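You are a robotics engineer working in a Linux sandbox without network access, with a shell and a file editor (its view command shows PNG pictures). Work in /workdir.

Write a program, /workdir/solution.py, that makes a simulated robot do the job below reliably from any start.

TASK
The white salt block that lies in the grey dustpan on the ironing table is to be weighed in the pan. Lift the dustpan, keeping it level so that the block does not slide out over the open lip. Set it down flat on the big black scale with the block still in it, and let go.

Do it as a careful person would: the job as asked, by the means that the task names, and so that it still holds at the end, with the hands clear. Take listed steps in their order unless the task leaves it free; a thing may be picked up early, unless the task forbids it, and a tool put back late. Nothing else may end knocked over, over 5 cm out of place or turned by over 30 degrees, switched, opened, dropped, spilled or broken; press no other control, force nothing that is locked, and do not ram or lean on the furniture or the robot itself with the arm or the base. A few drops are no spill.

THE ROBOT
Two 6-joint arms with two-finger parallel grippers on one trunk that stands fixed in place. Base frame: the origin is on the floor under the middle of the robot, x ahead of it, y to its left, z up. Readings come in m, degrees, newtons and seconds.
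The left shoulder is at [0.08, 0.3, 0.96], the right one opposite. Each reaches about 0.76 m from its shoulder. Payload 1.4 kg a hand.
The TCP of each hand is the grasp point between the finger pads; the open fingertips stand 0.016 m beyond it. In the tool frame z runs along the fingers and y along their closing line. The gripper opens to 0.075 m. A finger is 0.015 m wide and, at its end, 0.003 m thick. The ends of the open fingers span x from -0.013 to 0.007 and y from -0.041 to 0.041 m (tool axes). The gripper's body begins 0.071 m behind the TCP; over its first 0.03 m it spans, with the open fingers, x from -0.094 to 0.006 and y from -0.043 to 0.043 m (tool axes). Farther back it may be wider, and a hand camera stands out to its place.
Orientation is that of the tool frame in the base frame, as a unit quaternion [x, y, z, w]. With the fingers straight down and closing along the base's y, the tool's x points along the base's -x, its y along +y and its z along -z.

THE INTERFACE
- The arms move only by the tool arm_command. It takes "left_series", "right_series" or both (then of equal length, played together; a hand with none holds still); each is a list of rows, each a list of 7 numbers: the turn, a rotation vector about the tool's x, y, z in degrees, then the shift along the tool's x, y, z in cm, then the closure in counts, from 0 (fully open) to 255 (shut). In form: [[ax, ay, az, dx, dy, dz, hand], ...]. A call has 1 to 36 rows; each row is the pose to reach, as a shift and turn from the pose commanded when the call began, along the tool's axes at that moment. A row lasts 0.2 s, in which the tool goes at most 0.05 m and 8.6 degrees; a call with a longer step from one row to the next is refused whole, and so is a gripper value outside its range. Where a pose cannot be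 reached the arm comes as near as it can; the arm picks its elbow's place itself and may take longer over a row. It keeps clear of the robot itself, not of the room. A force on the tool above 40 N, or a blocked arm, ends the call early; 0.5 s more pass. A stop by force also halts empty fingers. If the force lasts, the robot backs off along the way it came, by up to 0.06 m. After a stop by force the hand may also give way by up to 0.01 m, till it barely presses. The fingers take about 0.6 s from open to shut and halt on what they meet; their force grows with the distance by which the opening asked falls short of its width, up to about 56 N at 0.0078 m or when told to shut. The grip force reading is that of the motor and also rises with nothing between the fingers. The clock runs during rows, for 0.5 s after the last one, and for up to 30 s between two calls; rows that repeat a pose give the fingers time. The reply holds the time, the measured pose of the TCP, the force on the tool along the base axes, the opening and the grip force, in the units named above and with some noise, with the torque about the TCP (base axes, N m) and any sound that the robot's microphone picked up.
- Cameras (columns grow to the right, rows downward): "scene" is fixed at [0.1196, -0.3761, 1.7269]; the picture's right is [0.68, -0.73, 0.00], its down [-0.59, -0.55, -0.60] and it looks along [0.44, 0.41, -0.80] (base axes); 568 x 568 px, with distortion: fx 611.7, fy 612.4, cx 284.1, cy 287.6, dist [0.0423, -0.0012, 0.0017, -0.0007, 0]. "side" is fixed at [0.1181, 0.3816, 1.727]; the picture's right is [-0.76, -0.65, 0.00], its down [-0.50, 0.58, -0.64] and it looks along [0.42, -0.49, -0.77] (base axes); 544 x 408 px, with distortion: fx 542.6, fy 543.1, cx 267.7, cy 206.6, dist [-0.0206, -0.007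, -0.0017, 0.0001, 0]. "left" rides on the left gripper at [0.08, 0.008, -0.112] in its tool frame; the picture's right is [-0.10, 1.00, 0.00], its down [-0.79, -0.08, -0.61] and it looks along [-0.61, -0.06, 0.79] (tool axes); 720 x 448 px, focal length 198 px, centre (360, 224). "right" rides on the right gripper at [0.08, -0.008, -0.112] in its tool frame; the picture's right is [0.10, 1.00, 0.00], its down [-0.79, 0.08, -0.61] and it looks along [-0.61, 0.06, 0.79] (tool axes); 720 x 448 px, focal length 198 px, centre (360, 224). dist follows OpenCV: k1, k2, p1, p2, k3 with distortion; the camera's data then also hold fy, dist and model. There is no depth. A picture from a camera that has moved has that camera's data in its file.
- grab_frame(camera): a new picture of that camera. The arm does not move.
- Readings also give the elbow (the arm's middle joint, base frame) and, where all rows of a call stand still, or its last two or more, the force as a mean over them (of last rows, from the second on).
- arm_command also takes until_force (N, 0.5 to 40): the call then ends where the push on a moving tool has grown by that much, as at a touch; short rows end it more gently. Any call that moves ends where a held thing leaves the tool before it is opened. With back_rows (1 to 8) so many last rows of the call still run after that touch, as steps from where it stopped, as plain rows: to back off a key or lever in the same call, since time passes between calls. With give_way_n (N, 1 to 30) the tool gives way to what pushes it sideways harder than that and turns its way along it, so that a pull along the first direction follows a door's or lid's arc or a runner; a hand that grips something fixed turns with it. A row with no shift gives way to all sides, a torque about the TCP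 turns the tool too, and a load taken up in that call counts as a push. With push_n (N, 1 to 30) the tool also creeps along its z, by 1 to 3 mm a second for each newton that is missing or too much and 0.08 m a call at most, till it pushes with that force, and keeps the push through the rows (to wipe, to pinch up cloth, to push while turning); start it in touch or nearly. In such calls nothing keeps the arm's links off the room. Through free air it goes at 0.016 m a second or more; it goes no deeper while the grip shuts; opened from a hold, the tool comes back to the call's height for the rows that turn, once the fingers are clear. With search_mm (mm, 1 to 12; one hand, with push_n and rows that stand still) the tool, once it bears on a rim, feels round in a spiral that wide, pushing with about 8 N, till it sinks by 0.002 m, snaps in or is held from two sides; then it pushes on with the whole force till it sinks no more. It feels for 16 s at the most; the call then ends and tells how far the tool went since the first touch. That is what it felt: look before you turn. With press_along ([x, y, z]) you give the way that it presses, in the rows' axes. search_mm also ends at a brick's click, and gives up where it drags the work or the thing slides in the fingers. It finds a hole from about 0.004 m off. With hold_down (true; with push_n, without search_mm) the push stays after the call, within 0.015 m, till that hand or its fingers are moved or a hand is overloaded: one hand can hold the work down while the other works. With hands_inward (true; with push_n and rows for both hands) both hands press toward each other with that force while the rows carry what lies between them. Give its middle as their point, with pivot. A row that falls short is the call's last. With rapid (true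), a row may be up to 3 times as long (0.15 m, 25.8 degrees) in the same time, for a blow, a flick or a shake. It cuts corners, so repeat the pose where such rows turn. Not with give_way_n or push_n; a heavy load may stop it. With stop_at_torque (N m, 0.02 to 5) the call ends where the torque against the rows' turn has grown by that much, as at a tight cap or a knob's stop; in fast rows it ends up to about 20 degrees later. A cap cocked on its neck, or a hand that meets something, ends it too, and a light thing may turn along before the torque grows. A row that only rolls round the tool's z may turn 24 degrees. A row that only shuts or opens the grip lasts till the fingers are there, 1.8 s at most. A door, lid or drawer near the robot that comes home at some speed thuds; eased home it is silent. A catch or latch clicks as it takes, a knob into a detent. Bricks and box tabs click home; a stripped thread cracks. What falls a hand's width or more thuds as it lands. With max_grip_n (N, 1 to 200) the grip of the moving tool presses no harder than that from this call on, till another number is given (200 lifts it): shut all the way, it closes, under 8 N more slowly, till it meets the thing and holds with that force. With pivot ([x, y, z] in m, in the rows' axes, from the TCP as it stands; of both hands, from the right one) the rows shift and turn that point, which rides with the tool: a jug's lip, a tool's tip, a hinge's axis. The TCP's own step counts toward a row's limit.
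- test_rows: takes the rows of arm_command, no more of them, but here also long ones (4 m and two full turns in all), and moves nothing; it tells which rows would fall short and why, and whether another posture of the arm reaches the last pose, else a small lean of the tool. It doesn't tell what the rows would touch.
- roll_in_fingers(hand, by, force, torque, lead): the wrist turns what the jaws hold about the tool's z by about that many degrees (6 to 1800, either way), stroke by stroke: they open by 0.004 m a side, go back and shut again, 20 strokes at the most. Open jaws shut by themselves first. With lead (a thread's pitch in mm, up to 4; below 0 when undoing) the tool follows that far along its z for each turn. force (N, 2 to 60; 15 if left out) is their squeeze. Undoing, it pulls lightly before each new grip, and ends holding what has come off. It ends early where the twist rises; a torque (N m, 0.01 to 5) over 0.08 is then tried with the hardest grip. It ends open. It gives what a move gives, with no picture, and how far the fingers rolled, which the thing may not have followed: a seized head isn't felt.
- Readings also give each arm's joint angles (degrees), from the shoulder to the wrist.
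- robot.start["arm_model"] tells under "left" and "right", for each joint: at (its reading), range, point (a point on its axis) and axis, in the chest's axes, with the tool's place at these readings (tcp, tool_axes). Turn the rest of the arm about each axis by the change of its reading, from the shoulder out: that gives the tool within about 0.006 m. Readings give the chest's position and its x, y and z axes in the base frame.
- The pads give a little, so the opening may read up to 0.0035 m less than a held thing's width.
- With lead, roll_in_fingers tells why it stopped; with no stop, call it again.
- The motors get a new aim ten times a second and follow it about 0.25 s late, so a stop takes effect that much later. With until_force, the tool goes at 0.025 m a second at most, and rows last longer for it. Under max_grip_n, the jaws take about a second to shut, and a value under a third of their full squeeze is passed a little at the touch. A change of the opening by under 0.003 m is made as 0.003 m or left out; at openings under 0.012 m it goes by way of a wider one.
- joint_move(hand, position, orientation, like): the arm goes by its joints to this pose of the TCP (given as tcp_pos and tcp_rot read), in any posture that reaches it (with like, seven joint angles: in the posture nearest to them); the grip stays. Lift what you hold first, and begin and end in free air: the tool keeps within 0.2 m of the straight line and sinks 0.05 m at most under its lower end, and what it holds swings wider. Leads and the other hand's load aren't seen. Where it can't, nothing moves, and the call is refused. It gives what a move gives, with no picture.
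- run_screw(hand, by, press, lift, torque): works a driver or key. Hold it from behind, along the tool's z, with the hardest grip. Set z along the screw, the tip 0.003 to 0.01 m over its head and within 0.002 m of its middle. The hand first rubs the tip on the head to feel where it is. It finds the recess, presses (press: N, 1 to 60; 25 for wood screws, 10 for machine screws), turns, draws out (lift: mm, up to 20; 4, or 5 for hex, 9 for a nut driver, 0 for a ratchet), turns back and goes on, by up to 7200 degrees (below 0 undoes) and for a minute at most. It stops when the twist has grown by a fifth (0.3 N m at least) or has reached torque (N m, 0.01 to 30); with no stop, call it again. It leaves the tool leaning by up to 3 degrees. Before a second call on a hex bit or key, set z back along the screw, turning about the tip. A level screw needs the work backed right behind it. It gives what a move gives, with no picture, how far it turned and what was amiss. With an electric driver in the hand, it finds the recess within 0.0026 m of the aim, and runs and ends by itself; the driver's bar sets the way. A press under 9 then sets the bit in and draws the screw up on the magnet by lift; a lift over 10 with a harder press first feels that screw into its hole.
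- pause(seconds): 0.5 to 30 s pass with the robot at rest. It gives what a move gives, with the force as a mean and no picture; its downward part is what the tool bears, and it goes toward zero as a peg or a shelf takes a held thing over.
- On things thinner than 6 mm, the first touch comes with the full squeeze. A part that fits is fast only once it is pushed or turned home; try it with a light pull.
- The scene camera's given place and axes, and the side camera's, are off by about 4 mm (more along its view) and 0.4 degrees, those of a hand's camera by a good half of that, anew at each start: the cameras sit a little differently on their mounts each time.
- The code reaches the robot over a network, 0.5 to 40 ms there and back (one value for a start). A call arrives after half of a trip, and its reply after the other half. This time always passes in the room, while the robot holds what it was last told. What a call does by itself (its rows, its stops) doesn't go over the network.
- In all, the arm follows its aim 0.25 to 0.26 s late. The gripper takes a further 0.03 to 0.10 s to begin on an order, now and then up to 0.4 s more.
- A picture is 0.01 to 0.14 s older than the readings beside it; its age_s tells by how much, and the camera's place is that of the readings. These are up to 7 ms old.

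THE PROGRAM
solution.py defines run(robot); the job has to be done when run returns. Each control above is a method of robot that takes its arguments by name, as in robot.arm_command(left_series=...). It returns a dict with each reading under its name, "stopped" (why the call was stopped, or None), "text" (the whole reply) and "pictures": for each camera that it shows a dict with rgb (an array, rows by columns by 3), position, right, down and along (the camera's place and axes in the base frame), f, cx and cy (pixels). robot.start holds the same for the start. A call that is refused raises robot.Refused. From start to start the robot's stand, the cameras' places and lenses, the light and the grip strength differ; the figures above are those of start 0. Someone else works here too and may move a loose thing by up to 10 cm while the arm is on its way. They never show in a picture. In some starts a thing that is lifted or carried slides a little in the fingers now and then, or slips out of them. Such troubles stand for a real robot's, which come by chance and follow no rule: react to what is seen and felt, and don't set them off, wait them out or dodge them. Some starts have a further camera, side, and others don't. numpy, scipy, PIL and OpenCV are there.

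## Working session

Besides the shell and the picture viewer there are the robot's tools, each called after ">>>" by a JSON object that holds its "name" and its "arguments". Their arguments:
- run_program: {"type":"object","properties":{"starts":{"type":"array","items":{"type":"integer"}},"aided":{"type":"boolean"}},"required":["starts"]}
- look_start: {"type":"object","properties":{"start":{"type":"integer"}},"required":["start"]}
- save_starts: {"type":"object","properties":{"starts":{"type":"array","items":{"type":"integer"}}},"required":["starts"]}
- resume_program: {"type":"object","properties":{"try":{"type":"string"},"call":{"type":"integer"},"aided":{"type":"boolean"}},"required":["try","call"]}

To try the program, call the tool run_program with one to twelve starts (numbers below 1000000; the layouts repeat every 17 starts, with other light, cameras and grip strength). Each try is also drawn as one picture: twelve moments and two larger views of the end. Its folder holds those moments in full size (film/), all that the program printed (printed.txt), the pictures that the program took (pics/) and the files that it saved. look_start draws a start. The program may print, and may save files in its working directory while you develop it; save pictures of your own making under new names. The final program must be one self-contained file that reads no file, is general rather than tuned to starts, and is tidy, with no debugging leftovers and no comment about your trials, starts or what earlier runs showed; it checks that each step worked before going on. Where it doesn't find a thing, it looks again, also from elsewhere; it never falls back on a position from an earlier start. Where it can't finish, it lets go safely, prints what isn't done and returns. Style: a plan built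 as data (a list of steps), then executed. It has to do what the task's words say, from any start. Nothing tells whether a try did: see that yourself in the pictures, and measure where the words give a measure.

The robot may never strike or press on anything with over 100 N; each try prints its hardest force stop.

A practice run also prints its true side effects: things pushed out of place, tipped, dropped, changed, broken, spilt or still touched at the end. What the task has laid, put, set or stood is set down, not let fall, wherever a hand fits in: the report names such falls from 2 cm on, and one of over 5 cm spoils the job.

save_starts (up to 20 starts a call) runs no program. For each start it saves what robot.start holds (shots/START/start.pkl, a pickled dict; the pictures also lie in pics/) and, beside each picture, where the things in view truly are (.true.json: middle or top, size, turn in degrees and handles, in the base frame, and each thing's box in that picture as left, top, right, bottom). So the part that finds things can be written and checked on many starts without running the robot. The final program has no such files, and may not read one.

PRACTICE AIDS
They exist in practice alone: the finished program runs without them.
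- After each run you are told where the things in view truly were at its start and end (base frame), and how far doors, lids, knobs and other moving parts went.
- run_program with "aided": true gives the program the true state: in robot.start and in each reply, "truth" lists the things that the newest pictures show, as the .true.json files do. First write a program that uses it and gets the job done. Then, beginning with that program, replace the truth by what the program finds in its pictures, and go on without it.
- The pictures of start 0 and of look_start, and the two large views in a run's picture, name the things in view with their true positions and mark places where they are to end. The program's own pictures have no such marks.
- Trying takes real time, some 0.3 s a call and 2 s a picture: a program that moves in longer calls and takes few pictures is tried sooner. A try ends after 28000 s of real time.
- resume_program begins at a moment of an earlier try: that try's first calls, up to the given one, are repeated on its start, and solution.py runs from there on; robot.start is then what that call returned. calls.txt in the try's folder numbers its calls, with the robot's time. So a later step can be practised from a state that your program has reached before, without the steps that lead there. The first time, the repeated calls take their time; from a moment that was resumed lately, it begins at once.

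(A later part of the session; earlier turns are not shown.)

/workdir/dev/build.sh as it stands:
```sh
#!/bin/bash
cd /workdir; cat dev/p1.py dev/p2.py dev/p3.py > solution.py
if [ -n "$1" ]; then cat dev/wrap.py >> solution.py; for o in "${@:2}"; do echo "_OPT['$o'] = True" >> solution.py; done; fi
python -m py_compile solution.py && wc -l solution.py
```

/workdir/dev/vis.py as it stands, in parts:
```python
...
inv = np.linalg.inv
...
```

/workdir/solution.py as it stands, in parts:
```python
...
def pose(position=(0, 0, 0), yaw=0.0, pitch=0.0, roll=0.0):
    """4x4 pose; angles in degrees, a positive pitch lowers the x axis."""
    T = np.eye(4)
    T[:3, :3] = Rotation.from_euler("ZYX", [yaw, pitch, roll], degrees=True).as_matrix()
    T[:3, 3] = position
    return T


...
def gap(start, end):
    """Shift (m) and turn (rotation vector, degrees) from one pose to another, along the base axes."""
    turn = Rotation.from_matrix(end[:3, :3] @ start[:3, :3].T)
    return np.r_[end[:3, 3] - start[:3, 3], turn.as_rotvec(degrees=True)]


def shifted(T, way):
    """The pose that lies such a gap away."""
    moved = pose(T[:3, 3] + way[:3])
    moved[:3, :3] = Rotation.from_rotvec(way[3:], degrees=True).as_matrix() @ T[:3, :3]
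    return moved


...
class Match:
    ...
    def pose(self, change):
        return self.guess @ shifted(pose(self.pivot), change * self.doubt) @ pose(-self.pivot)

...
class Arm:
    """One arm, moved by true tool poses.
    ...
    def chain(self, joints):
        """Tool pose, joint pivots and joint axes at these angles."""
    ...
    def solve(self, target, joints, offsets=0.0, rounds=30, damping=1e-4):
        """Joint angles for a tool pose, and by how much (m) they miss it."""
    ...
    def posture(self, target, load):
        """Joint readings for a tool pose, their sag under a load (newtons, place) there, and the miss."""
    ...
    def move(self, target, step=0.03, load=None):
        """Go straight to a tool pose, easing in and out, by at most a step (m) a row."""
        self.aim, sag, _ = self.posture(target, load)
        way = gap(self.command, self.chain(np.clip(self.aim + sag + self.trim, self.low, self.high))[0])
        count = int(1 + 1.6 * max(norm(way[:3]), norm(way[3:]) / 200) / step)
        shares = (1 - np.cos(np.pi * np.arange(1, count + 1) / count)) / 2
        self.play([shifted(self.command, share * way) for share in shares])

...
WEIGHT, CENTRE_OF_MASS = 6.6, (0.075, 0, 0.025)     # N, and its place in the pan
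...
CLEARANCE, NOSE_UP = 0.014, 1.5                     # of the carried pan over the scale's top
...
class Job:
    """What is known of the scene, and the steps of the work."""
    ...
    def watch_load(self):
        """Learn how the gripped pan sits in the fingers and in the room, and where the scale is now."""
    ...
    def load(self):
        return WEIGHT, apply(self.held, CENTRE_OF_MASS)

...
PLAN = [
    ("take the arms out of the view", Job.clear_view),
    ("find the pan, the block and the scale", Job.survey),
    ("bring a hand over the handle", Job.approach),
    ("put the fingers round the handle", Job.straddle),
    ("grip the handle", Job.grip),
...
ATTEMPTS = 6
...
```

View /workdir/runs/008_start10/film.png

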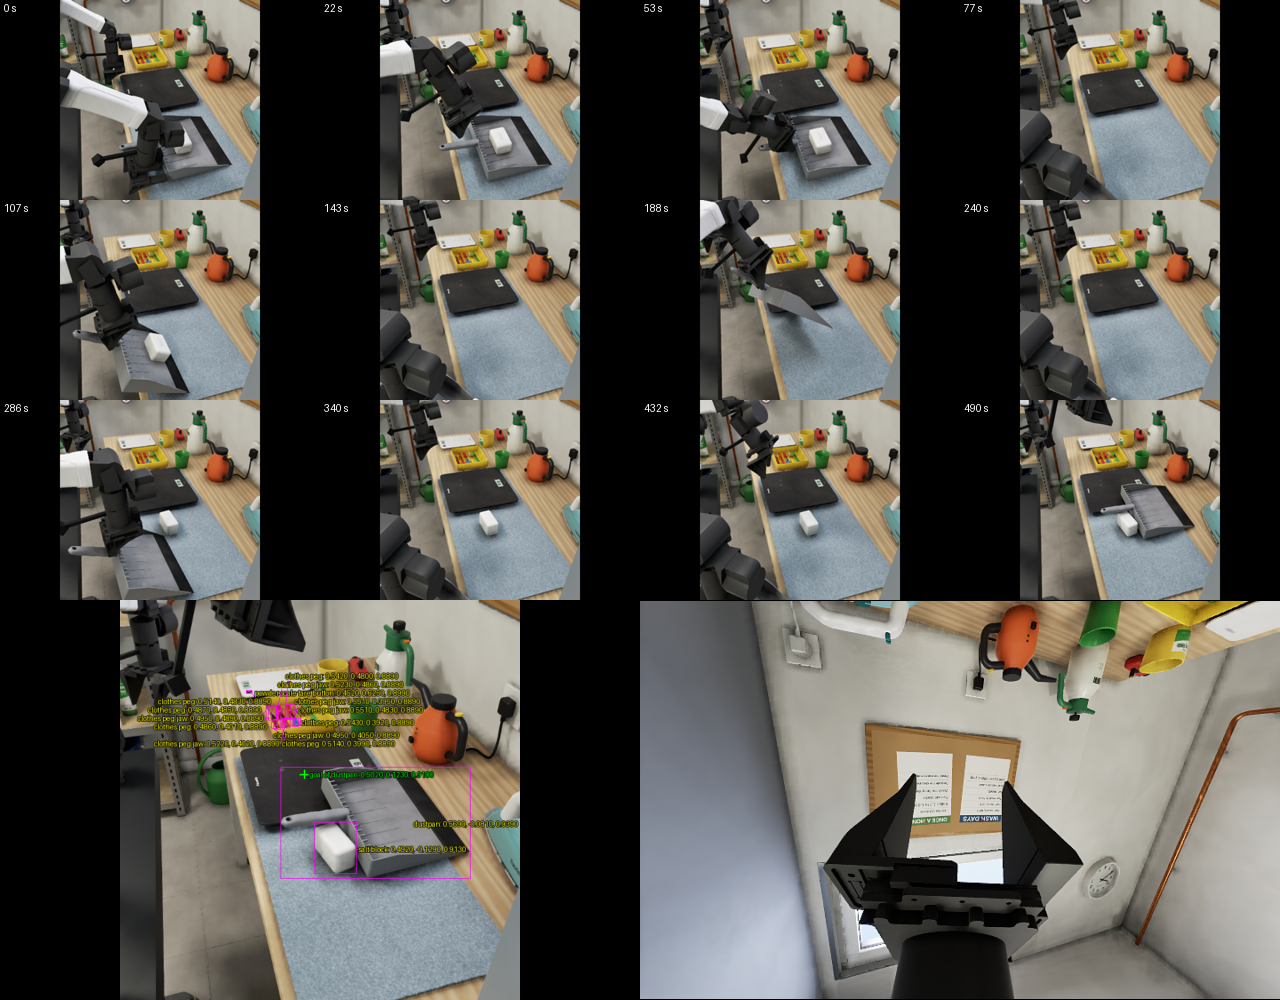

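```bash
cd /workdir; sed -n 20,32p runs/008_start10/calls.txt; cat > dev/exp2.py <<'E'

_play = Arm.play
def _pl(a, poses):
    t0, r0, q0 = _S['t'], a.reading, a.joints
    try: _play(a, poses)
    finally:
        if a.closure:
            g = gap(a.reading, poses[-1]) * _MM; m = gap(r0, a.reading) * _MM
            print('      rows', len(poses), 'dt %.1f' % (_S['t'] - t0), 'lead', g, '|%.0f %.1f|' % (norm(g[:3]), norm(g[3:])), 'dq', a.solve(poses[-1], a.joints)[0] - a.joints, 'moved %.0f %.1f' % (norm(m[:3]), norm(m[3:])), 'q', a.joints, a.reply[a.side + '_wrist_force'])
Arm.play = _pl
def _lift(j):
    a = j.arm; a.trim = np.zeros(6); P = j.pan
    for f in (0.4, 0.6, 0.7, 0.8, 0.9, 1.0):
        a.move(P @ inv(j.held), 0.008, (f * WEIGHT, j.load()[1]))
    for z in (0.006, 0.012, 0.02, 0.03, 0.04):
        a.move(P @ pose((0, 0, z), pitch=-NOSE_UP) @ inv(j.held), 0.008, j.load())
    j.watch_load()
    a.move(P @ inv(j.held), 0.008, j.load())
    a.move(P @ inv(j.held), 0.008)
    print('again, in one move')
    a.move(P @ pose((0, 0, 0.038), pitch=-NOSE_UP) @ inv(j.held), 0.012, j.load())
    j.watch_load()
    a.move(P @ inv(j.held), 0.008, j.load())
    a.move(P @ inv(j.held), 0.008)
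    print('press')
    for z in (0.01, 0.02, 0.03, 0.035, 0.04, 0.045):
        a.move(pose((0, 0, -z)) @ P @ inv(j.held), 0.008)
    j.done = True
PLAN[5] = ('lift', _lift); ATTEMPTS = 1
Job.back_off = lambda j: None
E
dev/build.sh dev; cat dev/exp2.py >> solution.py
```

```text
20 31.6 s arm_command
21 31.6 s grab_frame
22 33.5 s arm_command
23 33.5 s grab_frame
24 33.7 s grab_frame
25 33.8 s grab_frame
26 38.2 s arm_command
27 43.3 s arm_command
28 48.1 s arm_command
29 52.9 s arm_command
30 55.7 s arm_command
31 58.2 s arm_command
32 58.2 s grab_frame
863 solution.py
```

>>> {"name": "run_program", "arguments": {"starts": [10,2], "aided": true}}

```text
start 10: the program ran to its end; ended at 38 s after 27 calls; force stops 0; side effects: dustpan is still touched; picture: runs/009_start10/film.png
truly, at the start (base frame, m): dustpan middle [0.472, -0.22, 0.918], turned 0.0 degrees; bathroom scale pan top [0.502, 0.12, 0.91], turned 90.0 degrees; clothes peg middle [0.486, 0.401, 0.889], turned -89.0 degrees; salt block middle [0.51, -0.22, 0.912], turned 90.0 degrees; clothes peg jaw middle [0.495, 0.405, 0.889], turned to -0.0 degrees (shut 0.0, open 17.0); clothes peg middle [0.514, 0.399, 0.889], turned -92.0 degrees; clothes peg jaw middle [0.522, 0.402, 0.889], turned to -0.0 degrees (shut 0.0, open 17.0); clothes peg middle [0.543, 0.392, 0.889], turned -91.0 degrees; clothes peg middle [0.487, 0.485, 0.889], turned -88.0 degrees; clothes peg jaw middle [0.551, 0.395, 0.889], turned to -0.0 degrees (shut 0.0, open 17.0); clothes peg jaw middle [0.495, 0.489, 0.889], turned to -0.0 degrees (shut 0.0, open 17.0); bathroom scale middle [0.52, 0.12, 0.898], turned 90.0 degrees; clothes peg middle [0.57, 0.389, 0.889], turned -87.0 degrees; clothes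 peg middle [0.514, 0.483, 0.889], turned -93.0 degrees; peg box middle [0.558, 0.43, 0.9], turned -90.0 degrees; clothes peg jaw middle [0.523, 0.486, 0.889], turned to -0.0 degrees (shut 0.0, open 17.0)
truly, at the end (base frame, m): dustpan middle [0.472, -0.22, 0.918], turned 0.0 degrees; bathroom scale pan top [0.502, 0.12, 0.91], turned 90.0 degrees; salt block middle [0.51, -0.22, 0.912], turned 90.0 degrees; clothes peg middle [0.486, 0.401, 0.889], turned -89.0 degrees; clothes peg middle [0.487, 0.485, 0.889], turned -88.0 degrees; clothes peg jaw middle [0.495, 0.405, 0.889], turned to -0.0 degrees (shut 0.0, open 17.0); clothes peg jaw middle [0.495, 0.489, 0.889], turned to -0.0 degrees (shut 0.0, open 17.0); powder scale tare button middle [0.452, 0.625, 0.899], slid to -0.0 (shut 0.0, open 0.002); clothes peg middle [0.514, 0.399, 0.889], turned -92.0 degrees; clothes peg middle [0.514, 0.483, 0.889], turned -93.0 degrees; bathroom scale middle [0.52, 0.12, 0.898], turned 90.0 degrees; clothes peg jaw middle [0.522, 0.402, 0.889], turned to -0.0 degrees (shut 0.0, open 17.0); clothes peg jaw middle [0.523, 0.486, 0.889], turned to -0.0 degrees (shut 0.0, open 17.0); clothes peg middle [0.542, 0.48, 0.889], turned -92.0 degrees; clothes peg middle [0.543, 0.392, 0.889], turned -91.0 degrees; clothes peg jaw middle [0.551, 0.483, 0.889], turned to -0.0 degrees (shut 0.0, open 17.0)
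truly, parts that move: clothes peg jaw turns from 0 (shut) to 17 (open) degrees: -0 at the start, -0 to -0 on the way, -0 at the end; clothes peg jaw turns from 0 (shut) to 17 (open) degrees: -0 at the start, -0 to -0 on the way, -0 at the end; clothes peg jaw turns from 0 (shut) to 17 (open) degrees: -0 at the start, -0 to -0 on the way, -0 at the end; clothes peg jaw turns from 0 (shut) to 17 (open) degrees: -0 at the start, -0 to -0 on the way, -0 at the end; clothes peg jaw turns from 0 (shut) to 17 (open) degrees: -0 at the start, -0 to -0 on the way, -0 at the end; powder scale tare button slides from 0 (shut) to 2 (open) mm: -0 at the start, -0 to -0 on the way, -0 at the end; clothes peg jaw turns from 0 (shut) to 17 (open) degrees: -0 at the start, -0 to -0 on the way, -0 at the end; clothes peg jaw turns from 0 (shut) to 17 (open) degrees: -0 at the start, -0 to -0 on the way, -0 at the end
  8.3 #6 survey pan [ 431 -220  882][-0.2 -0.1 -0.2] scale [524 117 906][-0.2  0.   0. ] | [ 472 -220  918] y0.0 t0 z[0.886, 0.95] | [520 120 898] y90.0 t0 z[0.886, 0.91] | blk [ 510 -220  912] y90.0 t0 z[0.889, 0.935] P79 P84 P79 P83 S85 S82
 21.8 #11 sight_h toG [-43.9 -14.4 118.7  -2.4  28.4   2. ] off [-3.9  6.6 -2.   4.5 -3.7 -4.7] trim [0. 0. 0. 0. 0. 0.] F[ 0 -2 -3] P73 P82 P72
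 26.3 #15 sight_h toG [-9.1  0.1 53.8  1.2  1.2  0.6] off [-5.5 10.1 -2.2  1.5 -6.3 -5.1] trim [0. 0. 0. 0. 0. 0.] F[3 0 2] P73 P84 P60 P66
 29.8 #17 sight_h toG [7.3 4.4 6.3 0.3 0.6 0. ] off [-5.3 11.7 -4.5  2.8 -6.3 -4.9] trim [ 0.2  0.2  0.4 -0.5  0.4 -0.1] F[-1  0  2] P69
 31.0 #19 sight_h toG [ 1.1  2.  -4.   0.   0.4  0.5] off [-5.4 12.  -4.5  2.1 -6.7 -5. ] trim [ 0.1 -0.3  0.8 -1.   0.4 -0.1] F[3 2 1] P71
 31.9 #21 sight_h toG [-0.6  0.3 -2.3  0.1 -0.6  0.2] off [-5.5 12.  -4.1  1.3 -6.7 -5.1] trim [ 0.  -0.1  0.2 -0.3  0.5 -0.1] F[3 1 2] P71
      rows 4 dt 1.9 lead [ 0.1 -1.3  0.7 -0.  -0.3 -0.4] |2 0.5| dq [-0.1 -0.1  0.1 -0.3  0.3 -0.1] moved 1 0.1 q [ 24.2 -21.2 147.7  -7.  111.7  16.6] [1.2, 1.4, 0.6]
 33.8 #25 watch_l pan [ 431 -220  882][-0.3 -0.3 -0.2] hold [-0.8 -0.5 -2.  -0.   0.1  0.1] trim [ 0.  -0.1  0.2 -0.3  0.5 -0.1] w21.4 g51 F[1 1 1] | [ 472 -220  918] y0.0 t0 z[0.886, 0.95] P74 P73 P80 S80 S83
      rows 6 dt 2.2 lead [10.6  4.2 22.5  2.4 -4.7 -0.6] |25 5.3| dq [ 0.1 -0.9 -0.8 -3.4  0.4  0.5] moved 2 0.5 q [ 24.1 -21.1 147.6  -7.4 111.9  16.1] [1.9, 0.6, -2.7]
   !! call 27 stopped in row 3 (right hand): the arm was blocked; the commanded pose is now the measured one ["right joints allow a turn about the tool's z of: [100.0, -140.0]", 'stops so far: 1', 'stopped in row 3 (right hand): the arm was blocked; the commanded pose is now the measured one']
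      rows 3 dt 1.7 lead [17.2  4.4 36.5  3.  -7.6 -1. ] |41 8.3| dq [-0.1 -1.3 -1.4 -5.3  0.9  0. ] moved 2 0.5 q [ 24.3 -21.1 147.8  -7.4 111.7  16.6] [0.0, 0.0, -0.2]
Could not lift: stopped in row 3 (right hand): the arm was blocked; the commanded pose is now the measured one.
Not done: the pan with the block in it has not been seen lying flat on the scale.
cpu 14 time 38 calls 27

start 2: the program ran to its end; ended at 51 s after 40 calls; force stops 0; side effects: dustpan is still touched; picture: runs/009_start2/film.png
truly, at the start (base frame, m): dustpan middle [0.472, -0.17, 0.918], turned 0.0 degrees; bathroom scale pan top [0.502, 0.17, 0.91], turned 90.0 degrees; clothes peg jaw middle [0.495, 0.455, 0.889], turned to -0.0 degrees (shut 0.0, open 17.0); salt block middle [0.51, -0.17, 0.912], turned 90.0 degrees; bathroom scale middle [0.52, 0.17, 0.898], turned 90.0 degrees; clothes peg middle [0.514, 0.449, 0.889], turned -92.0 degrees; clothes peg jaw middle [0.522, 0.452, 0.889], turned to -0.0 degrees (shut 0.0, open 17.0); clothes peg middle [0.543, 0.442, 0.889], turned -91.0 degrees; clothes peg jaw middle [0.551, 0.445, 0.889], turned to -0.0 degrees (shut 0.0, open 17.0); clothes peg middle [0.57, 0.439, 0.889], turned -87.0 degrees; clothes peg jaw middle [0.578, 0.443, 0.889], turned to -0.0 degrees (shut 0.0, open 17.0); peg box middle [0.558, 0.48, 0.9], turned -90.0 degrees; clothes peg middle [0.514, 0.533, 0.889], turned -93.0 degrees; clothes peg jaw middle [0.523, 0.536, 0.889], turned to -0.0 degrees (shut 0.0, open 17.0); clothes peg middle [0.598, 0.447, 0.889], turned -90.0 degrees; clothes peg middle [0.542, 0.53, 0.889], turned -92.0 degrees
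truly, at the end (base frame, m): dustpan middle [0.453, -0.172, 0.921], turned 1.0 degrees; bathroom scale pan top [0.502, 0.17, 0.91], turned 90.0 degrees; salt block middle [0.494, -0.17, 0.914], turned 91.0 degrees; clothes peg jaw middle [0.495, 0.455, 0.889], turned to -0.0 degrees (shut 0.0, open 17.0); clothes peg jaw middle [0.495, 0.539, 0.889], turned to -0.0 degrees (shut 0.0, open 17.0); clothes peg middle [0.514, 0.449, 0.889], turned -92.0 degrees; clothes peg jaw middle [0.522, 0.452, 0.889], turned to -0.0 degrees (shut 0.0, open 17.0); clothes peg middle [0.514, 0.533, 0.889], turned -93.0 degrees; bathroom scale middle [0.52, 0.17, 0.898], turned 90.0 degrees; clothes peg jaw middle [0.523, 0.536, 0.889], turned to -0.0 degrees (shut 0.0, open 17.0); clothes peg middle [0.543, 0.442, 0.889], turned -91.0 degrees; clothes peg middle [0.542, 0.53, 0.889], turned -92.0 degrees; clothes peg jaw middle [0.551, 0.445, 0.889], turned to -0.0 degrees (shut 0.0, open 17.0); peg box middle [0.558, 0.48, 0.9], turned -90.0 degrees; clothes peg jaw middle [0.551, 0.533, 0.889], turned to -0.0 degrees (shut 0.0, open 17.0); clothes peg middle [0.57, 0.439, 0.889], turned -87.0 degrees
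truly, parts that move: clothes peg jaw turns from 0 (shut) to 17 (open) degrees: -0 at the start, -0 to -0 on the way, -0 at the end; clothes peg jaw turns from 0 (shut) to 17 (open) degrees: -0 at the start, -0 to -0 on the way, -0 at the end; clothes peg jaw turns from 0 (shut) to 17 (open) degrees: -0 at the start, -0 to -0 on the way, -0 at the end; clothes peg jaw turns from 0 (shut) to 17 (open) degrees: -0 at the start, -0 to -0 on the way, -0 at the end; clothes peg jaw turns from 0 (shut) to 17 (open) degrees: -0 at the start, -0 to -0 on the way, -0 at the end; clothes peg jaw turns from 0 (shut) to 17 (open) degrees: -0 at the start, -0 to -0 on the way, -0 at the end; clothes peg jaw turns from 0 (shut) to 17 (open) degrees: -0 at the start, -0 to -0 on the way, -0 at the end; clothes peg jaw turns from 0 (shut) to 17 (open) degrees: -0 at the start, -0 to -0 on the way, -0 at the end
 lead [ 27.4  10.5  47.4   4.8 -10.1  -1.4] |56 11.3| dq [ 0.  -1.7 -1.7 -7.7  1.8 -0. ] moved 0 0.2 q [ 30.   -8.5 140.5  -3.7 114.   22.3] [-1.2, -0.3, -6.3]
      rows 2 dt 0.9 lead [ 30.3  10.5  53.    5.3 -11.3  -1.7] |62 12.6| dq [-0.1 -1.9 -2.  -8.6  1.9 -0.1] moved 1 0.1 q [ 30.1  -8.5 140.5  -3.7 114.1  22.4] [-0.9, 0.3, -8.8]
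      rows 2 dt 0.9 lead [ 29.1  10.8  57.9   5.5 -12.6  -1.9] |66 13.9| dq [ 0.3 -2.8 -1.4 -9.5  2.7 -0.2] moved 2 0.3 q [ 30.1  -8.9 140.7  -3.9 114.1  22.2] [6.6, 5.0, -6.2]
      rows 2 dt 1.0 lead [ 31.3  10.7  62.8   5.7 -12.8  -2.1] |71 14.2| dq [ 0.1 -2.8 -2.3 -9.   2.7 -0.2] moved 3 0.4 q [ 30.3  -9.6 140.7  -2.8 114.1  22.2] [1.7, -0.2, -9.4]
      rows 2 dt 0.9 lead [ 33.2  11.2  65.6   5.8 -13.   -2.2] |74 14.4| dq [ 0.  -2.7 -3.  -8.7  2.7 -0.2] moved 6 0.2 q [ 30.4 -10.6 140.   -0.9 114.1  22.2] [2.1, -1.3, -10.9]
      rows 3 dt 1.1 lead [ 31.3  10.4  65.8   5.8 -13.   -2.2] |74 14.4| dq [ 0.1 -2.8 -2.8 -8.6  2.7 -0.2] moved 10 0.0 q [ 30.3 -11.4 138.1   1.7 114.1  22.2] [-1.3, -2.6, -10.0]
      rows 3 dt 1.1 lead [ 30.   10.1  65.5   5.9 -13.   -2. ] |73 14.4| dq [ 0.3 -2.9 -2.7 -8.7  2.7 -0.2] moved 11 0.2 q [ 30.2 -12.2 136.2   4.4 114.1  22.2] [0.2, 0.2, -9.1]
 40.7 #37 watch_l pan [ 420 -176  922][0.3 0.7 0.1] hold [-0.5  0.7 -0.2  0.1 -0.1  0.2] trim [0. 0. 0. 0. 0. 0.] w21.5 g60 F[ 0  0 -9] | [ 469 -170  946] y0.0 t0 z[0.913, 0.979] P71 P68 P69 S74 S86
      rows 8 dt 2.6 lead [ 32.    9.9  54.1   5.3 -12.1  -2.5] |64 13.5| dq [ 0.  -1.7 -1.8 -9.7  2.8 -0. ] moved 28 0.6 q [ 30.5  -8.6 140.8  -4.3 114.4  22.2] [-0.7, -0.8, -3.7]
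      rows 14 dt 3.3 lead [ 3.  -0.7  1.3 -0.2 -0.7 -0.5] |3 0.9| dq [-0.1  0.2 -0.  -0.7  0.6 -0.2] moved 4 0.5 q [ 30.6  -8.5 141.2  -4.3 114.2  22.4] [0.6, -0.5, 2.6]
again, in one move
   !! call 40 stopped in row 14 (right hand): the arm was blocked; the commanded pose is now the measured one ["right joints allow a turn about the tool's z of: [90.0, -140.0]", 'stops so far: 1', 'stopped in row 14 (right hand): the arm was blocked; the commanded pose is now the measured one']
      rows 14 dt 4.0 lead [ 48.8  14.   90.9   7.4 -19.5  -3.5] |104 21.2| dq [  0.3  -3.6  -3.7 -13.7   5.2  -1. ] moved 19 5.6 q [ 30.7 -11.2 138.1   7.2 112.9  22.9] [0.4, 0.7, -2.5]
Could not lift: stopped in row 14 (right hand): the arm was blocked; the commanded pose is now the measured one.
Not done: the pan with the block in it has not been seen lying flat on the scale.
cpu 11 time 51 calls 40
```

```bash
cd /workdir; grep rows runs/009_start2/printed.txt | cut -c1-220; sed -n 20,42p runs/009_start2/calls.txt | tr '\n' ';'; sed -n 26,50p runs/008_start10/calls.txt | tr '\n' ';'; cat runs/005_start0/printed.txt | cut -c1-200 | head -40
```

```text
      rows 4 dt 1.9 lead [ 0.9 -2.5 -3.2 -0.4  0.3 -0.3] |4 0.6| dq [-0.4  0.5  0.2 -0.4 -0.  -0.2] moved 1 0.1 q [ 30.   -8.4 140.7  -3.4 113.6  22.3] [-0.8, -0.1, 2.4]
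      rows 6 dt 2.1 lead [13.5  5.1 20.5  2.  -4.6 -0.8] |25 5.1| dq [-0.  -0.8 -0.8 -3.5  0.9 -0. ] moved 2 0.3 q [ 30.   -8.4 140.6  -3.5 113.7  22.3] [0.3, 1.1, -2.5]
      rows 3 dt 1.1 lead [19.7  6.8 31.3  3.2 -6.9 -1.1] |38 7.7| dq [-0.1 -1.2 -1.2 -5.2  1.2  0.1] moved 1 0.2 q [ 30.1  -8.4 140.6  -3.6 113.8  22.2] [-2.5, -1.7, -4.4]
      rows 2 dt 1.0 lead [22.1  7.5 36.2  3.6 -7.9 -1.2] |43 8.7| dq [-0.1 -1.3 -1.4 -6.   1.3 -0.1] moved 1 0.4 q [ 30.1  -8.5 140.6  -3.7 114.   22.4] [-1.3, -1.2, -6.2]
      rows 2 dt 0.9 lead [24.6  9.5 41.7  4.2 -9.1 -1.2] |49 10.1| dq [ 0.  -1.5 -1.6 -6.7  1.5 -0. ] moved 1 0.2 q [ 30.   -8.5 140.6  -3.8 114.   22.3] [0.5, 0.6, -4.9]
      rows 2 dt 0.9 lead [ 27.4  10.5  47.4   4.8 -10.1  -1.4] |56 11.3| dq [ 0.  -1.7 -1.7 -7.7  1.8 -0. ] moved 0 0.2 q [ 30.   -8.5 140.5  -3.7 114.   22.3] [-1.2, -0.3, -6.3]
      rows 2 dt 0.9 lead [ 30.3  10.5  53.    5.3 -11.3  -1.7] |62 12.6| dq [-0.1 -1.9 -2.  -8.6  1.9 -0.1] moved 1 0.1 q [ 30.1  -8.5 140.5  -3.7 114.1  22.4] [-0.9, 0.3, -8.8]
      rows 2 dt 0.9 lead [ 29.1  10.8  57.9   5.5 -12.6  -1.9] |66 13.9| dq [ 0.3 -2.8 -1.4 -9.5  2.7 -0.2] moved 2 0.3 q [ 30.1  -8.9 140.7  -3.9 114.1  22.2] [6.6, 5.0, -6.2]
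      rows 2 dt 1.0 lead [ 31.3  10.7  62.8   5.7 -12.8  -2.1] |71 14.2| dq [ 0.1 -2.8 -2.3 -9.   2.7 -0.2] moved 3 0.4 q [ 30.3  -9.6 140.7  -2.8 114.1  22.2] [1.7, -0.2, -9.4]
      rows 2 dt 0.9 lead [ 33.2  11.2  65.6   5.8 -13.   -2.2] |74 14.4| dq [ 0.  -2.7 -3.  -8.7  2.7 -0.2] moved 6 0.2 q [ 30.4 -10.6 140.   -0.9 114.1  22.2] [2.1, -1.3, -10.9]
      rows 3 dt 1.1 lead [ 31.3  10.4  65.8   5.8 -13.   -2.2] |74 14.4| dq [ 0.1 -2.8 -2.8 -8.6  2.7 -0.2] moved 10 0.0 q [ 30.3 -11.4 138.1   1.7 114.1  22.2] [-1.3, -2.6, -10.0]
      rows 3 dt 1.1 lead [ 30.   10.1  65.5   5.9 -13.   -2. ] |73 14.4| dq [ 0.3 -2.9 -2.7 -8.7  2.7 -0.2] moved 11 0.2 q [ 30.2 -12.2 136.2   4.4 114.1  22.2] [0.2, 0.2, -9.1]
      rows 8 dt 2.6 lead [ 32.    9.9  54.1   5.3 -12.1  -2.5] |64 13.5| dq [ 0.  -1.7 -1.8 -9.7  2.8 -0. ] moved 28 0.6 q [ 30.5  -8.6 140.8  -4.3 114.4  22.2] [-0.7, -0.8, -3.7]
      rows 14 dt 3.3 lead [ 3.  -0.7  1.3 -0.2 -0.7 -0.5] |3 0.9| dq [-0.1  0.2 -0.  -0.7  0.6 -0.2] moved 4 0.5 q [ 30.6  -8.5 141.2  -4.3 114.2  22.4] [0.6, -0.5, 2.6]
      rows 14 dt 4.0 lead [ 48.8  14.   90.9   7.4 -19.5  -3.5] |104 21.2| dq [  0.3  -3.6  -3.7 -13.7   5.2  -1. ] moved 19 5.6 q [ 30.7 -11.2 138.1   7.2 112.9  22.9] [0.4, 0.7, -2.5]
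20 28.8 s arm_command;21 28.8 s grab_frame;22 29.0 s grab_frame;23 29.0 s grab_frame;24 30.9 s arm_command;25 32.0 s arm_command;26 33.0 s arm_command;27 33.9 s arm_command;28 34.8 s arm_command;29 35.7 s arm_command;30 36.6 s arm_command;31 37.6 s arm_command;32 38.5 s arm_command;33 39.6 s arm_command;34 40.7 s arm_command;35 40.7 s grab_frame;36 40.9 s grab_frame;37 40.9 s grab_frame;38 43.3 s arm_command;39 46.6 s arm_command;40 50.6 s arm_command;26 38.2 s arm_command;27 43.3 s arm_command;28 48.1 s arm_command;29 52.9 s arm_command;30 55.7 s arm_command;31 58.2 s arm_command;32 58.2 s grab_frame;33 58.3 s grab_frame;34 71.5 s arm_command;35 73.4 s arm_command;36 73.5 s grab_frame;37 77.5 s arm_command;38 81.4 s arm_command;39 81.4 s grab_frame;40 86.9 s arm_command;41 89.5 s arm_command;42 89.5 s grab_frame;43 89.5 s grab_frame;44 100.9 s arm_command;45 102.8 s arm_command;46 102.9 s grab_frame;47 107.0 s arm_command;48 111.5 s arm_command;49 117.9 s arm_command;50 120.7 s arm_command;l 1.8 [0.2692 0.4191 0.9764] e [-0.8 -0.9 -3.6] [0.1 0.8 0.1] F [-1.3, -1.3, -4.5] T [0.1, -0.01, 0.05] w 0.075 0.1 
r 3.1 [ 0.2992 -0.3007  0.9951] e [-0.8 -0.7 -4.9] [-0.   0.8 -0.1] F [-1.9, 1.6, -3.2] T [-0.01, -0.09, 0.0] w 0.075 0.1 
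r 5.0 [ 0.4242 -0.1706  1.0976] e [-3.8 -0.6  6.1] [ 0.2 -0.7  0.2] F [-5.7, -4.7, -5.4] T [0.04, 0.0, 0.06] w 0.075 0.1 
   pan [ 0.4726 -0.1669  0.8755] [-1.   2.2  1.3] 0.72 tcp in pan [-0.0566  0.0005  0.2201] lean 32.9 true ([0.522, -0.17, 0.918], 0, [0.886, 0.95])
TRY 45 -0.025 -0.008
r 7.5 [ 0.456  -0.1659  0.9791] e [ 4.5  3.  -1.3] [ 0.1  0.7 -0. ] F [4.6, 1.7, 1.3] T [0.03, 0.14, 0.0] w 0.057 0.1 
   pan [ 0.4779 -0.1697  0.8788] [-0.2  2.   1.8] 0.64 tcp in pan [-0.0253  0.0068  0.0993] lean 44.2 true ([0.522, -0.17, 0.918], 0, [0.886, 0.95])
r 8.9 [ 0.4483 -0.1721  0.9359] e [-1.5 -0.8  2.1] [-0.5 -0.3 -0.4] F [1.6, 2.9, 1.2] T [-0.01, 0.05, -0.06] w 0.057 0.2 
   pan [ 0.4792 -0.173   0.8798] [0.3 2.5 2.4] 0.54 tcp in pan [-0.0333  0.0033  0.0546] lean 45.9 true ([0.522, -0.17, 0.918], 0, [0.886, 0.95])
r 10.1 [ 0.4566 -0.1745  0.9193] e [ 0.9 -0.   4.4] [ 0.4 -1.  -0.3] F [-0.5, 1.7, 2.5] T [-0.01, 0.11, -0.08] w 0.057 0.0 
   pan [ 0.4798 -0.1747  0.8793] [1.5 3.  2.6] 0.63 tcp in pan [-0.0252  0.0025  0.0387] lean 46.5 true ([0.522, -0.17, 0.918], 0, [0.886, 0.95])
r 10.9 [ 0.4561 -0.1765  0.9131] e [-0.5  0.3 -1.4] [ 0.  -0.1  0.2] F [-1.6, 1.1, 1.4] T [-0.01, 0.04, -0.08] w 0.057 0.1 
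r 12.6 [ 0.4561 -0.1753  0.913 ] e [ 0.   1.2 -0.1] [0.7 0.1 0.5] F [-2.7, 0.3, -0.7] T [-0.07, -0.13, -0.18] w 0.0219 56.4 
   pan [ 0.4797 -0.1763  0.8797] [1.1 3.1 2.3] 0.64 tcp in pan [-0.0254  0.0027  0.0319] lean 45.1 true ([0.522, -0.172, 0.918], 0, [0.886, 0.95])
r 14.4 [ 0.4467 -0.1785  0.917 ] e [ -9.4  -3.2 -26. ] [-1.2  4.7  0.1] F [5.0, 2.0, -5.4] T [0.15, -0.05, 0.06] w 0.0217 55.9 
   pan [ 0.4712 -0.1803  0.8836] [2.8 4.5 2.6] 0.66 tcp in pan [-0.0269  0.0044  0.0312] lean 44.8 true ([0.513, -0.176, 0.92], 1, [0.886, 0.953])
r 15.8 [ 0.4404 -0.1808  0.9319] e [-6.3 -2.3 -5.1] [-0.3  1.9  0.1] F [0.7, -1.7, -5.8] T [0.27, 0.04, 0.07] w 0.0217 56.1 
   pan [ 0.463  -0.182   0.8969] [3.4 4.6 2.4] 0.71 tcp in pan [-0.0252  0.004   0.033 ] lean 46.0 true ([0.506, -0.178, 0.931], 4, [0.886, 0.975])
   pan [ 0.4628 -0.182   0.8971] [3.4 4.5 2.5] 0.7 tcp in pan [-0.0251  0.0041  0.0329] lean 46.0 true ([0.506, -0.178, 0.931], 4, [0.886, 0.976])
r 27.0 [ 0.452  -0.1791  0.9132] e [11.7  1.6 31.1] [-0.1 -5.  -0.5] F [-5.0, 0.1, 3.8] T [-0.15, 0.06, -0.14] w 0.0217 56.3 
   pan [ 0.4753 -0.1797  0.8798] [3.1 4.4 2.7] 0.67 tcp in pan [-0.0258  0.0033  0.0314] lean 44.9 true ([0.518, -0.174, 0.918], 0, [0.886, 0.95])
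r 28.6 [ 0.4573 -0.1775  0.9125] e [ 5.3  1.6 -0.7] [ 0.5 -0.8  0.2] F [-2.8, -0.2, 1.4] T [-0.02, 0.1, 0.01] w 0.0578 0.0 
r 29.7 [ 0.4608 -0.1777  0.9821] e [  3.5  -0.2 -10.4] [-0.2  0.5 -0.2] F [-2.7, -0.1, -3.3] T [0.08, -0.1, -0.04] w 0.0578 0.0 
   pan [ 0.4733 -0.1765  0.8814] [1.7 2.8 2. ] 0.65 tcp in pan [-0.0175  0.0026  0.1   ] lean 43.6 true ([0.518, -0.174, 0.918], 0, [0.886, 0.95])
TRY 45 -0.025 -0.018
r 31.2 [ 0.4547 -0.1797  0.9826] e [1.6 0.6 6.2] [ 0.6 -0.1  0.3] F [4.9, 2.0, 2.2] T [0.03, 0.09, -0.03] w 0.0578 0.0 
   pan [ 0.4735 -0.1759  0.8816] [1.8 2.8 1.9] 0.62 tcp in pan [-0.0237  0.0002  0.1   ] lean 45.0 true ([0.518, -0.174, 0.918], 0, [0.886, 0.95])
r 32.6 [ 0.4458 -0.18    0.9333] e [ 0.1 -1.7  6.3] [ 0.2 -1.1  0.1] F [-2.2, -1.2, 1.2] T [-0.01, 0.09, 0.06] w 0.0578 0.0 
   pan [ 0.4751 -0.1761  0.879 ] [2.3 1.9 2. ] 0.54 tcp in pan [-0.0313 -0.0008  0.0533] lean 45.3 true ([0.518, -0.174, 0.918], 0, [0.886, 0.95])
r 33.8 [ 0.451  -0.1777  0.9026] e [-0.   0.2 -1.2] [-0.1 -0.  -0.2] F [1.3, -0.3, 2.3] T [0.0, 0.05, 0.0] w 0.0578 0.0 
   pan [ 0.4752 -0.1773  0.8797] [1.2 1.1 1.6] 0.58 tcp in pan [-0.0247  0.0007  0.0224] lean 44.2 true ([0.518, -0.174, 0.918], 0, [0.886, 0.95])
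r 34.6 [ 0.4509 -0.1785  0.9017] e [ 0.2 -0.  -2.5] [0.1 0.4 0.5] F [2.3, 0.2, 1.7] T [0.02, 0.04, 0.06] w 0.0578 0.1 
r 36.3 [ 0.4509 -0.1783  0.9011] e [ 0.   0.2 -0.6] [-0.  -0.1 -0.3] F [0.8, -0.4, 1.0] T [0.12, 0.03, 0.08] w 0.0211 55.6 
   pan [ 0.4767 -0.1779  0.8794] [2.  1.1 1.9] 0.65 tcp in pan [-0.0262  0.0012  0.0212] lean 44.7 true ([0.518, -0.175, 0.918], 0, [0.886, 0.95])
r 38.1 [ 0.4365 -0.1806  0.9072] e [-14.4  -2.3 -23.9] [-0.9  5.   0. ] F [3.2, 0.1, -5.7] T [0.06, -0.02, 0.02] w 0.0211 55.9 
   pan [ 0.4619 -0.1804  0.8852] [1.6 1.6 1.8] 0.7 tcp in pan [-0.026   0.0012  0.0213] lean 43.2 true ([0.504, -0.178, 0.921], 1, [0.886, 0.956])
r 39.7 [ 0.4247 -0.1827  0.9161] e [-11.8  -2.1 -11.1] [-0.5  3.4  0.3] F [5.1, 1.5, -5.0] T [0.18, 0.32, 0.0] w 0.0211 55.9 
   pan [ 0.4493 -0.1826  0.893 ] [1.9 3.8 1.7] 0.69 tcp in pan [-0.026   0.0013  0.0214] lean 45.0 true ([0.491, -0.18, 0.927], 3, [0.886, 0.969])
   pan [ 0.4489 -0.1825  0.8929] [1.8 3.8 1.7] 0.69 tcp in pan [-0.026   0.0013  0.0215] lean 45.1 true ([0.491, -0.18, 0.927], 3, [0.886, 0.969])
r 51.1 [ 0.4465 -0.1783  0.9013] e [22.1  4.4 35.2] [ 0.4 -7.  -0.2] F [-7.0, -1.9, 0.6] T [-0.08, -0.03, -0.05] w 0.0211 56.0 
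```

```bash
cd /workdir; cat > dev/exp2.py <<'E'

def _try(a, T, rows=2, still=0, **opt):
    way = gap(a.command, T); r0 = a.reading
    poses = [shifted(a.command, way * (k + 1) / rows) for k in range(rows)] + [T] * still
    ways = [gap(np.eye(4), inv(a.command) @ P) for P in poses]
    r = a.reply = a.robot.r.arm_command(right_series=[[*w[3:].tolist(), *(100 * w[:3]).tolist(), 255] for w in ways], **opt)
    a.joints = np.array(r['right_joint angles'])[a.JOINTS]
    g, h = gap(a.reading, T) * _MM, gap(a.tool, T) * _MM
    a.command = a.reading if r['stopped'] else T
    return r['stopped'], '%.0f/%.1f(true %.0f/%.1f)' % (norm(g[:3]), norm(g[3:]), norm(h[:3]), norm(h[3:]))
def _ramp(a, tag, targets, **opt):
    out = []
    for T in targets:
        s, txt = _try(a, T, **opt); out.append(txt)
        if s: out.append('STOP ' + s[30:60]); break
    print(tag, ' '.join(out[-4:]))
def _lift(j):
    a = j.arm; a.trim = np.zeros(6); P = j.pan; R0 = a.reading
    aim, sag, _ = a.posture(P @ inv(j.held), j.load()); full = gap(a.chain(aim)[0], a.chain(aim + sag)[0])
    print('err', gap(a.reading, a.tool) * _MM, 'sag', full * _MM)
    def home(): _try(a, R0, rows=12)
    _ramp(a, 'small', [shifted(R0, f * full) for f in np.arange(.3, 1.01, .07)]); home()
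    _ramp(a, 'big', [shifted(R0, .9 * full)], rows=10); home()
    _ramp(a, 'still', [shifted(R0, .9 * full)], rows=10, still=3); home()
    _ramp(a, 'until', [shifted(R0, .9 * full)], rows=10, until_force=40); home()
    _ramp(a, 'rapid', [shifted(R0, .9 * full)], rows=10, rapid=True); home()
    _ramp(a, 'turn', [shifted(R0, np.array([0, 0, 0, 0, -d, 0])) for d in (4, 6, 8, 10)]); home()
    _ramp(a, 'shift', [shifted(R0, f * full * [1, 1, 1, 0, 0, 0]) for f in np.arange(.3, .75, .1)]); home()
    j.done = True
PLAN[5] = ('lift', _lift); ATTEMPTS = 1
Job.back_off = lambda j: None
E
dev/build.sh dev; cat dev/exp2.py >> solution.py
```

```text
863 solution.py
```

>>> {"name": "run_program", "arguments": {"starts": [10,2]}}

```text
start 10: the program ran to its end; ended at 83 s after 49 calls; force stops 0; side effects: dustpan is still touched; picture: runs/010_start10/film.png
truly, at the start (base frame, m): dustpan middle [0.472, -0.22, 0.918], turned 0.0 degrees; bathroom scale pan top [0.502, 0.12, 0.91], turned 90.0 degrees; clothes peg middle [0.486, 0.401, 0.889], turned -89.0 degrees; salt block middle [0.51, -0.22, 0.912], turned 90.0 degrees; clothes peg jaw middle [0.495, 0.405, 0.889], turned to -0.0 degrees (shut 0.0, open 17.0); clothes peg middle [0.514, 0.399, 0.889], turned -92.0 degrees; clothes peg jaw middle [0.522, 0.402, 0.889], turned to -0.0 degrees (shut 0.0, open 17.0); clothes peg middle [0.543, 0.392, 0.889], turned -91.0 degrees; clothes peg middle [0.487, 0.485, 0.889], turned -88.0 degrees; clothes peg jaw middle [0.551, 0.395, 0.889], turned to -0.0 degrees (shut 0.0, open 17.0); clothes peg jaw middle [0.495, 0.489, 0.889], turned to -0.0 degrees (shut 0.0, open 17.0); bathroom scale middle [0.52, 0.12, 0.898], turned 90.0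 degrees; clothes peg middle [0.57, 0.389, 0.889], turned -87.0 degrees; clothes peg middle [0.514, 0.483, 0.889], turned -93.0 degrees; peg box middle [0.558, 0.43, 0.9], turned -90.0 degrees; clothes peg jaw middle [0.523, 0.486, 0.889], turned to -0.0 degrees (shut 0.0, open 17.0)
truly, at the end (base frame, m): dustpan middle [0.472, -0.219, 0.918], turned 1.0 degrees; bathroom scale pan top [0.502, 0.12, 0.91], turned 90.0 degrees; salt block middle [0.509, -0.218, 0.912], turned 90.0 degrees; clothes peg middle [0.486, 0.401, 0.889], turned -89.0 degrees; clothes peg middle [0.487, 0.485, 0.889], turned -88.0 degrees; clothes peg jaw middle [0.495, 0.405, 0.889], turned to -0.0 degrees (shut 0.0, open 17.0); clothes peg jaw middle [0.495, 0.489, 0.889], turned to -0.0 degrees (shut 0.0, open 17.0); powder scale tare button middle [0.452, 0.625, 0.899], slid to -0.0 (shut 0.0, open 0.002); clothes peg middle [0.514, 0.399, 0.889], turned -92.0 degrees; clothes peg middle [0.514, 0.483, 0.889], turned -93.0 degrees; bathroom scale middle [0.52, 0.12, 0.898], turned 90.0 degrees; clothes peg jaw middle [0.522, 0.402, 0.889], turned to -0.0 degrees (shut 0.0, open 17.0); clothes peg jaw middle [0.523, 0.486, 0.889], turned to -0.0 degrees (shut 0.0, open 17.0); clothes peg middle [0.542, 0.48, 0.889], turned -92.0 degrees; clothes peg middle [0.543, 0.392, 0.889], turned -91.0 degrees; clothes peg jaw middle [0.551, 0.483, 0.889], turned to -0.0 degrees (shut 0.0, open 17.0)
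truly, parts that move: clothes peg jaw turns from 0 (shut) to 17 (open) degrees: -0 at the start, -0 to -0 on the way, -0 at the end; clothes peg jaw turns from 0 (shut) to 17 (open) degrees: -0 at the start, -0 to -0 on the way, -0 at the end; clothes peg jaw turns from 0 (shut) to 17 (open) degrees: -0 at the start, -0 to -0 on the way, -0 at the end; clothes peg jaw turns from 0 (shut) to 17 (open) degrees: -0 at the start, -0 to -0 on the way, -0 at the end; clothes peg jaw turns from 0 (shut) to 17 (open) degrees: -0 at the start, -0 to -0 on the way, -0 at the end; powder scale tare button slides from 0 (shut) to 2 (open) mm: -0 at the start, -0 to -0 on the way, -0 at the end; clothes peg jaw turns from 0 (shut) to 17 (open) degrees: -0 at the start, -0 to -0 on the way, -0 at the end; clothes peg jaw turns from 0 (shut) to 17 (open) degrees: -0 at the start, -0 to -0 on the way, -0 at the end
  8.1 #6 survey pan [ 431 -220  882][-0.2 -0.1 -0.2] scale [524 117 906][-0.2  0.   0. ] | None | None | blk None P79 P84 P79 P84 S86 S82
 23.2 #11 sight_h toG [-43.5 -14.  121.4  -2.4  28.1   1.9] off [-3.7  6.7 -2.2  4.6 -3.5 -4.6] trim [0. 0. 0. 0. 0. 0.] F[ 3 -1  2] P73 P82 P72
 27.7 #15 sight_h toG [-8.2  0.5 53.3  1.1  0.7  0.6] off [-5.4 10.3 -2.2  1.3 -6.1 -5. ] trim [0. 0. 0. 0. 0. 0.] F[5 1 3] P73 P84 P60 P67
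 31.9 #17 sight_h toG [7.2 4.4 7.  0.5 0.8 0.1] off [-5.5 11.6 -4.5  2.8 -6.6 -4.9] trim [ 0.1  0.2  0.6 -0.7  0.3 -0.3] F[ 0 -1  3] P69
 33.0 #19 sight_h toG [ 2.4  1.6 -3.7  0.2 -0.2  0.3] off [-5.6 12.  -4.4  2.  -6.8 -5. ] trim [ 0.  -0.2  0.7 -0.4  0.3 -0.3] F[3 2 2] P71
 34.0 #21 sight_h toG [ 0.7 -0.7 -1.  -0.1 -0.5  0.1] off [-5.7 12.  -4.2  1.6 -6.8 -5.2] trim [-0.  -0.3  0.4  0.3  0.3 -0.1] F[ 3  1 -1] P71
 35.9 #25 watch_l pan [ 431 -220  882][-0.2 -0.3 -0.2] hold [ 0.4 -0.8 -0.7 -0.2  0.   0.2] trim [-0.  -0.3  0.4  0.3  0.3 -0.1] w21.6 g50 F[3 1 0] | None P75 P73 P80 S80 S83
err [ 15.4 -14.5 -48.7  -4.2  10.5   2.7] sag [ 26.6   7.3  62.1   5.1 -12.8  -1.4]
small 24/4.9(true 74/16.6) 28/5.7(true 78/17.5) 35/6.9(true 82/18.5) STOP  the arm was blocked; the comm
big 62/12.5(true 107/24.1) STOP : the arm was blocked; the com
still 62/12.5(true 108/24.1) STOP : the arm was blocked; the com
until 62/12.6(true 108/24.3) STOP : the arm was blocked; the com
rapid 63/12.8(true 108/24.3) STOP : the arm was blocked; the com
turn 2/0.9(true 53/12.7) 2/1.2(true 53/13.1) 2/1.6(true 53/13.4) 2/1.2(true 53/13.1)
shift 17/2.6(true 68/14.2) 20/3.2(true 70/14.9) 23/3.9(true 72/15.4) 25/4.3(true 75/16.0)
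Done: the pan lies flat on the scale with the block in it, and the hands are clear.
cpu 17 time 36 calls 25

start 2: the program ran to its end; ended at 80 s after 54 calls; force stops 0; side effects: dustpan is still touched; picture: runs/010_start2/film.png
truly, at the start (base frame, m): dustpan middle [0.472, -0.17, 0.918], turned 0.0 degrees; bathroom scale pan top [0.502, 0.17, 0.91], turned 90.0 degrees; clothes peg jaw middle [0.495, 0.455, 0.889], turned to -0.0 degrees (shut 0.0, open 17.0); salt block middle [0.51, -0.17, 0.912], turned 90.0 degrees; bathroom scale middle [0.52, 0.17, 0.898], turned 90.0 degrees; clothes peg middle [0.514, 0.449, 0.889], turned -92.0 degrees; clothes peg jaw middle [0.522, 0.452, 0.889], turned to -0.0 degrees (shut 0.0, open 17.0); clothes peg middle [0.543, 0.442, 0.889], turned -91.0 degrees; clothes peg jaw middle [0.551, 0.445, 0.889], turned to -0.0 degrees (shut 0.0, open 17.0); clothes peg middle [0.57, 0.439, 0.889], turned -87.0 degrees; clothes peg jaw middle [0.578, 0.443, 0.889], turned to -0.0 degrees (shut 0.0, open 17.0); peg box middle [0.558, 0.48, 0.9], turned -90.0 degrees; clothes peg middle [0.514, 0.533, 0.889], turned -93.0 degrees; clothes peg jaw middle [0.523, 0.536, 0.889], turned to -0.0 degrees (shut 0.0, open 17.0); clothes peg middle [0.598, 0.447, 0.889], turned -90.0 degrees; clothes peg middle [0.542, 0.53, 0.889], turned -92.0 degrees
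truly, at the end (base frame, m): dustpan middle [0.474, -0.169, 0.918], turned 0.0 degrees; bathroom scale pan top [0.502, 0.17, 0.91], turned 90.0 degrees; salt block middle [0.512, -0.169, 0.912], turned 90.0 degrees; clothes peg jaw middle [0.495, 0.455, 0.889], turned to -0.0 degrees (shut 0.0, open 17.0); clothes peg jaw middle [0.495, 0.539, 0.889], turned to -0.0 degrees (shut 0.0, open 17.0); bathroom scale middle [0.52, 0.17, 0.898], turned 90.0 degrees; clothes peg middle [0.514, 0.449, 0.889], turned -92.0 degrees; clothes peg jaw middle [0.522, 0.452, 0.889], turned to -0.0 degrees (shut 0.0, open 17.0); clothes peg middle [0.514, 0.533, 0.889], turned -93.0 degrees; clothes peg jaw middle [0.523, 0.536, 0.889], turned to -0.0 degrees (shut 0.0, open 17.0); clothes peg middle [0.543, 0.442, 0.889], turned -91.0 degrees; clothes peg middle [0.542, 0.53, 0.889], turned -92.0 degrees; clothes peg jaw middle [0.551, 0.445, 0.889], turned to -0.0 degrees (shut 0.0, open 17.0); peg box middle [0.558, 0.48, 0.9], turned -90.0 degrees; clothes peg jaw middle [0.551, 0.533, 0.889], turned to -0.0 degrees (shut 0.0, open 17.0); clothes peg middle [0.57, 0.439, 0.889], turned -87.0 degrees
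truly, parts that move: clothes peg jaw turns from 0 (shut) to 17 (open) degrees: -0 at the start, -0 to -0 on the way, -0 at the end; clothes peg jaw turns from 0 (shut) to 17 (open) degrees: -0 at the start, -0 to -0 on the way, -0 at the end; clothes peg jaw turns from 0 (shut) to 17 (open) degrees: -0 at the start, -0 to -0 on the way, -0 at the end; clothes peg jaw turns from 0 (shut) to 17 (open) degrees: -0 at the start, -0 to -0 on the way, -0 at the end; clothes peg jaw turns from 0 (shut) to 17 (open) degrees: -0 at the start, -0 to -0 on the way, -0 at the end; clothes peg jaw turns from 0 (shut) to 17 (open) degrees: -0 at the start, -0 to -0 on the way, -0 at the end; clothes peg jaw turns from 0 (shut) to 17 (open) degrees: -0 at the start, -0 to -0 on the way, -0 at the end; clothes peg jaw turns from 0 (shut) to 17 (open) degrees: -0 at the start, -0 to -0 on the way, -0 at the end
  8.1 #6 survey pan [ 424 -174  891][ 0.   0.1 -0.1] scale [517 165 915][-0.2  0.   0. ] | None | None | blk None P76 P74 P76 P74 S74 S91
 20.5 #11 sight_h toG [-49.6  -9.6 150.   -3.   19.9   2.1] off [-1.   1.1 -1.8  2.7 -0.7 -3.7] trim [0. 0. 0. 0. 0. 0.] F[1 0 0] P73 P73 P78
 24.7 #15 sight_h toG [-19.7  -1.8  63.3   0.2   0.2   0. ] off [-1.5  1.1 -1.3  2.1 -1.3 -4.1] trim [0. 0. 0. 0. 0. 0.] F[2 2 2] P75 P72 P68
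 27.0 #17 sight_h toG [-0.4  3.4  6.7  0.2  0.6  0.4] off [-1.6  1.1 -2.4  4.1 -2.  -4.2] trim [-0.3  0.4  0.3 -0.2 -0.2 -0.2] F[0 1 2] P72
 27.9 #19 sight_h toG [-1.   0.6  0.6 -0.   0.1  0. ] off [-1.5  1.1 -2.4  3.8 -1.8 -4.1] trim [-0.3  0.5  0.5 -1.  -0.1 -0.3] F[0 1 2] P69
 29.8 #23 watch_l pan [ 424 -174  890][ 0.2 -0.1 -0.1] hold [-0.9  0.5 -0.2  0.1  0.2 -0. ] trim [-0.3  0.5  0.5 -1.  -0.1 -0.3] w21.5 g59 F[-2 -1  2] | None P75 P75 P71 S74 S87
err [ 1.1 -7.6 -3.1 -3.5  3.   2.4] sag [ 32.2  10.7  56.    5.4 -12.   -2.1]
small 49/10.0(true 52/14.9) 53/10.9(true 56/15.7) 57/11.9(true 61/16.5) 62/12.6(true 65/17.4)
big 56/11.3(true 59/16.1)
still 56/11.3(true 59/16.0)
until 56/11.3(true 60/16.0)
rapid 56/11.2(true 59/16.0)
turn 1/1.2(true 8/6.1) 2/1.4(true 9/6.3) 4/1.6(true 8/6.4) 5/2.0(true 9/6.7)
shift 22/3.6(true 26/8.3) 26/4.3(true 30/9.1) 29/4.8(true 33/9.3) 32/5.5(true 35/9.9)
Done: the pan lies flat on the scale with the block in it, and the hands are clear.
cpu 12 time 30 calls 23
```

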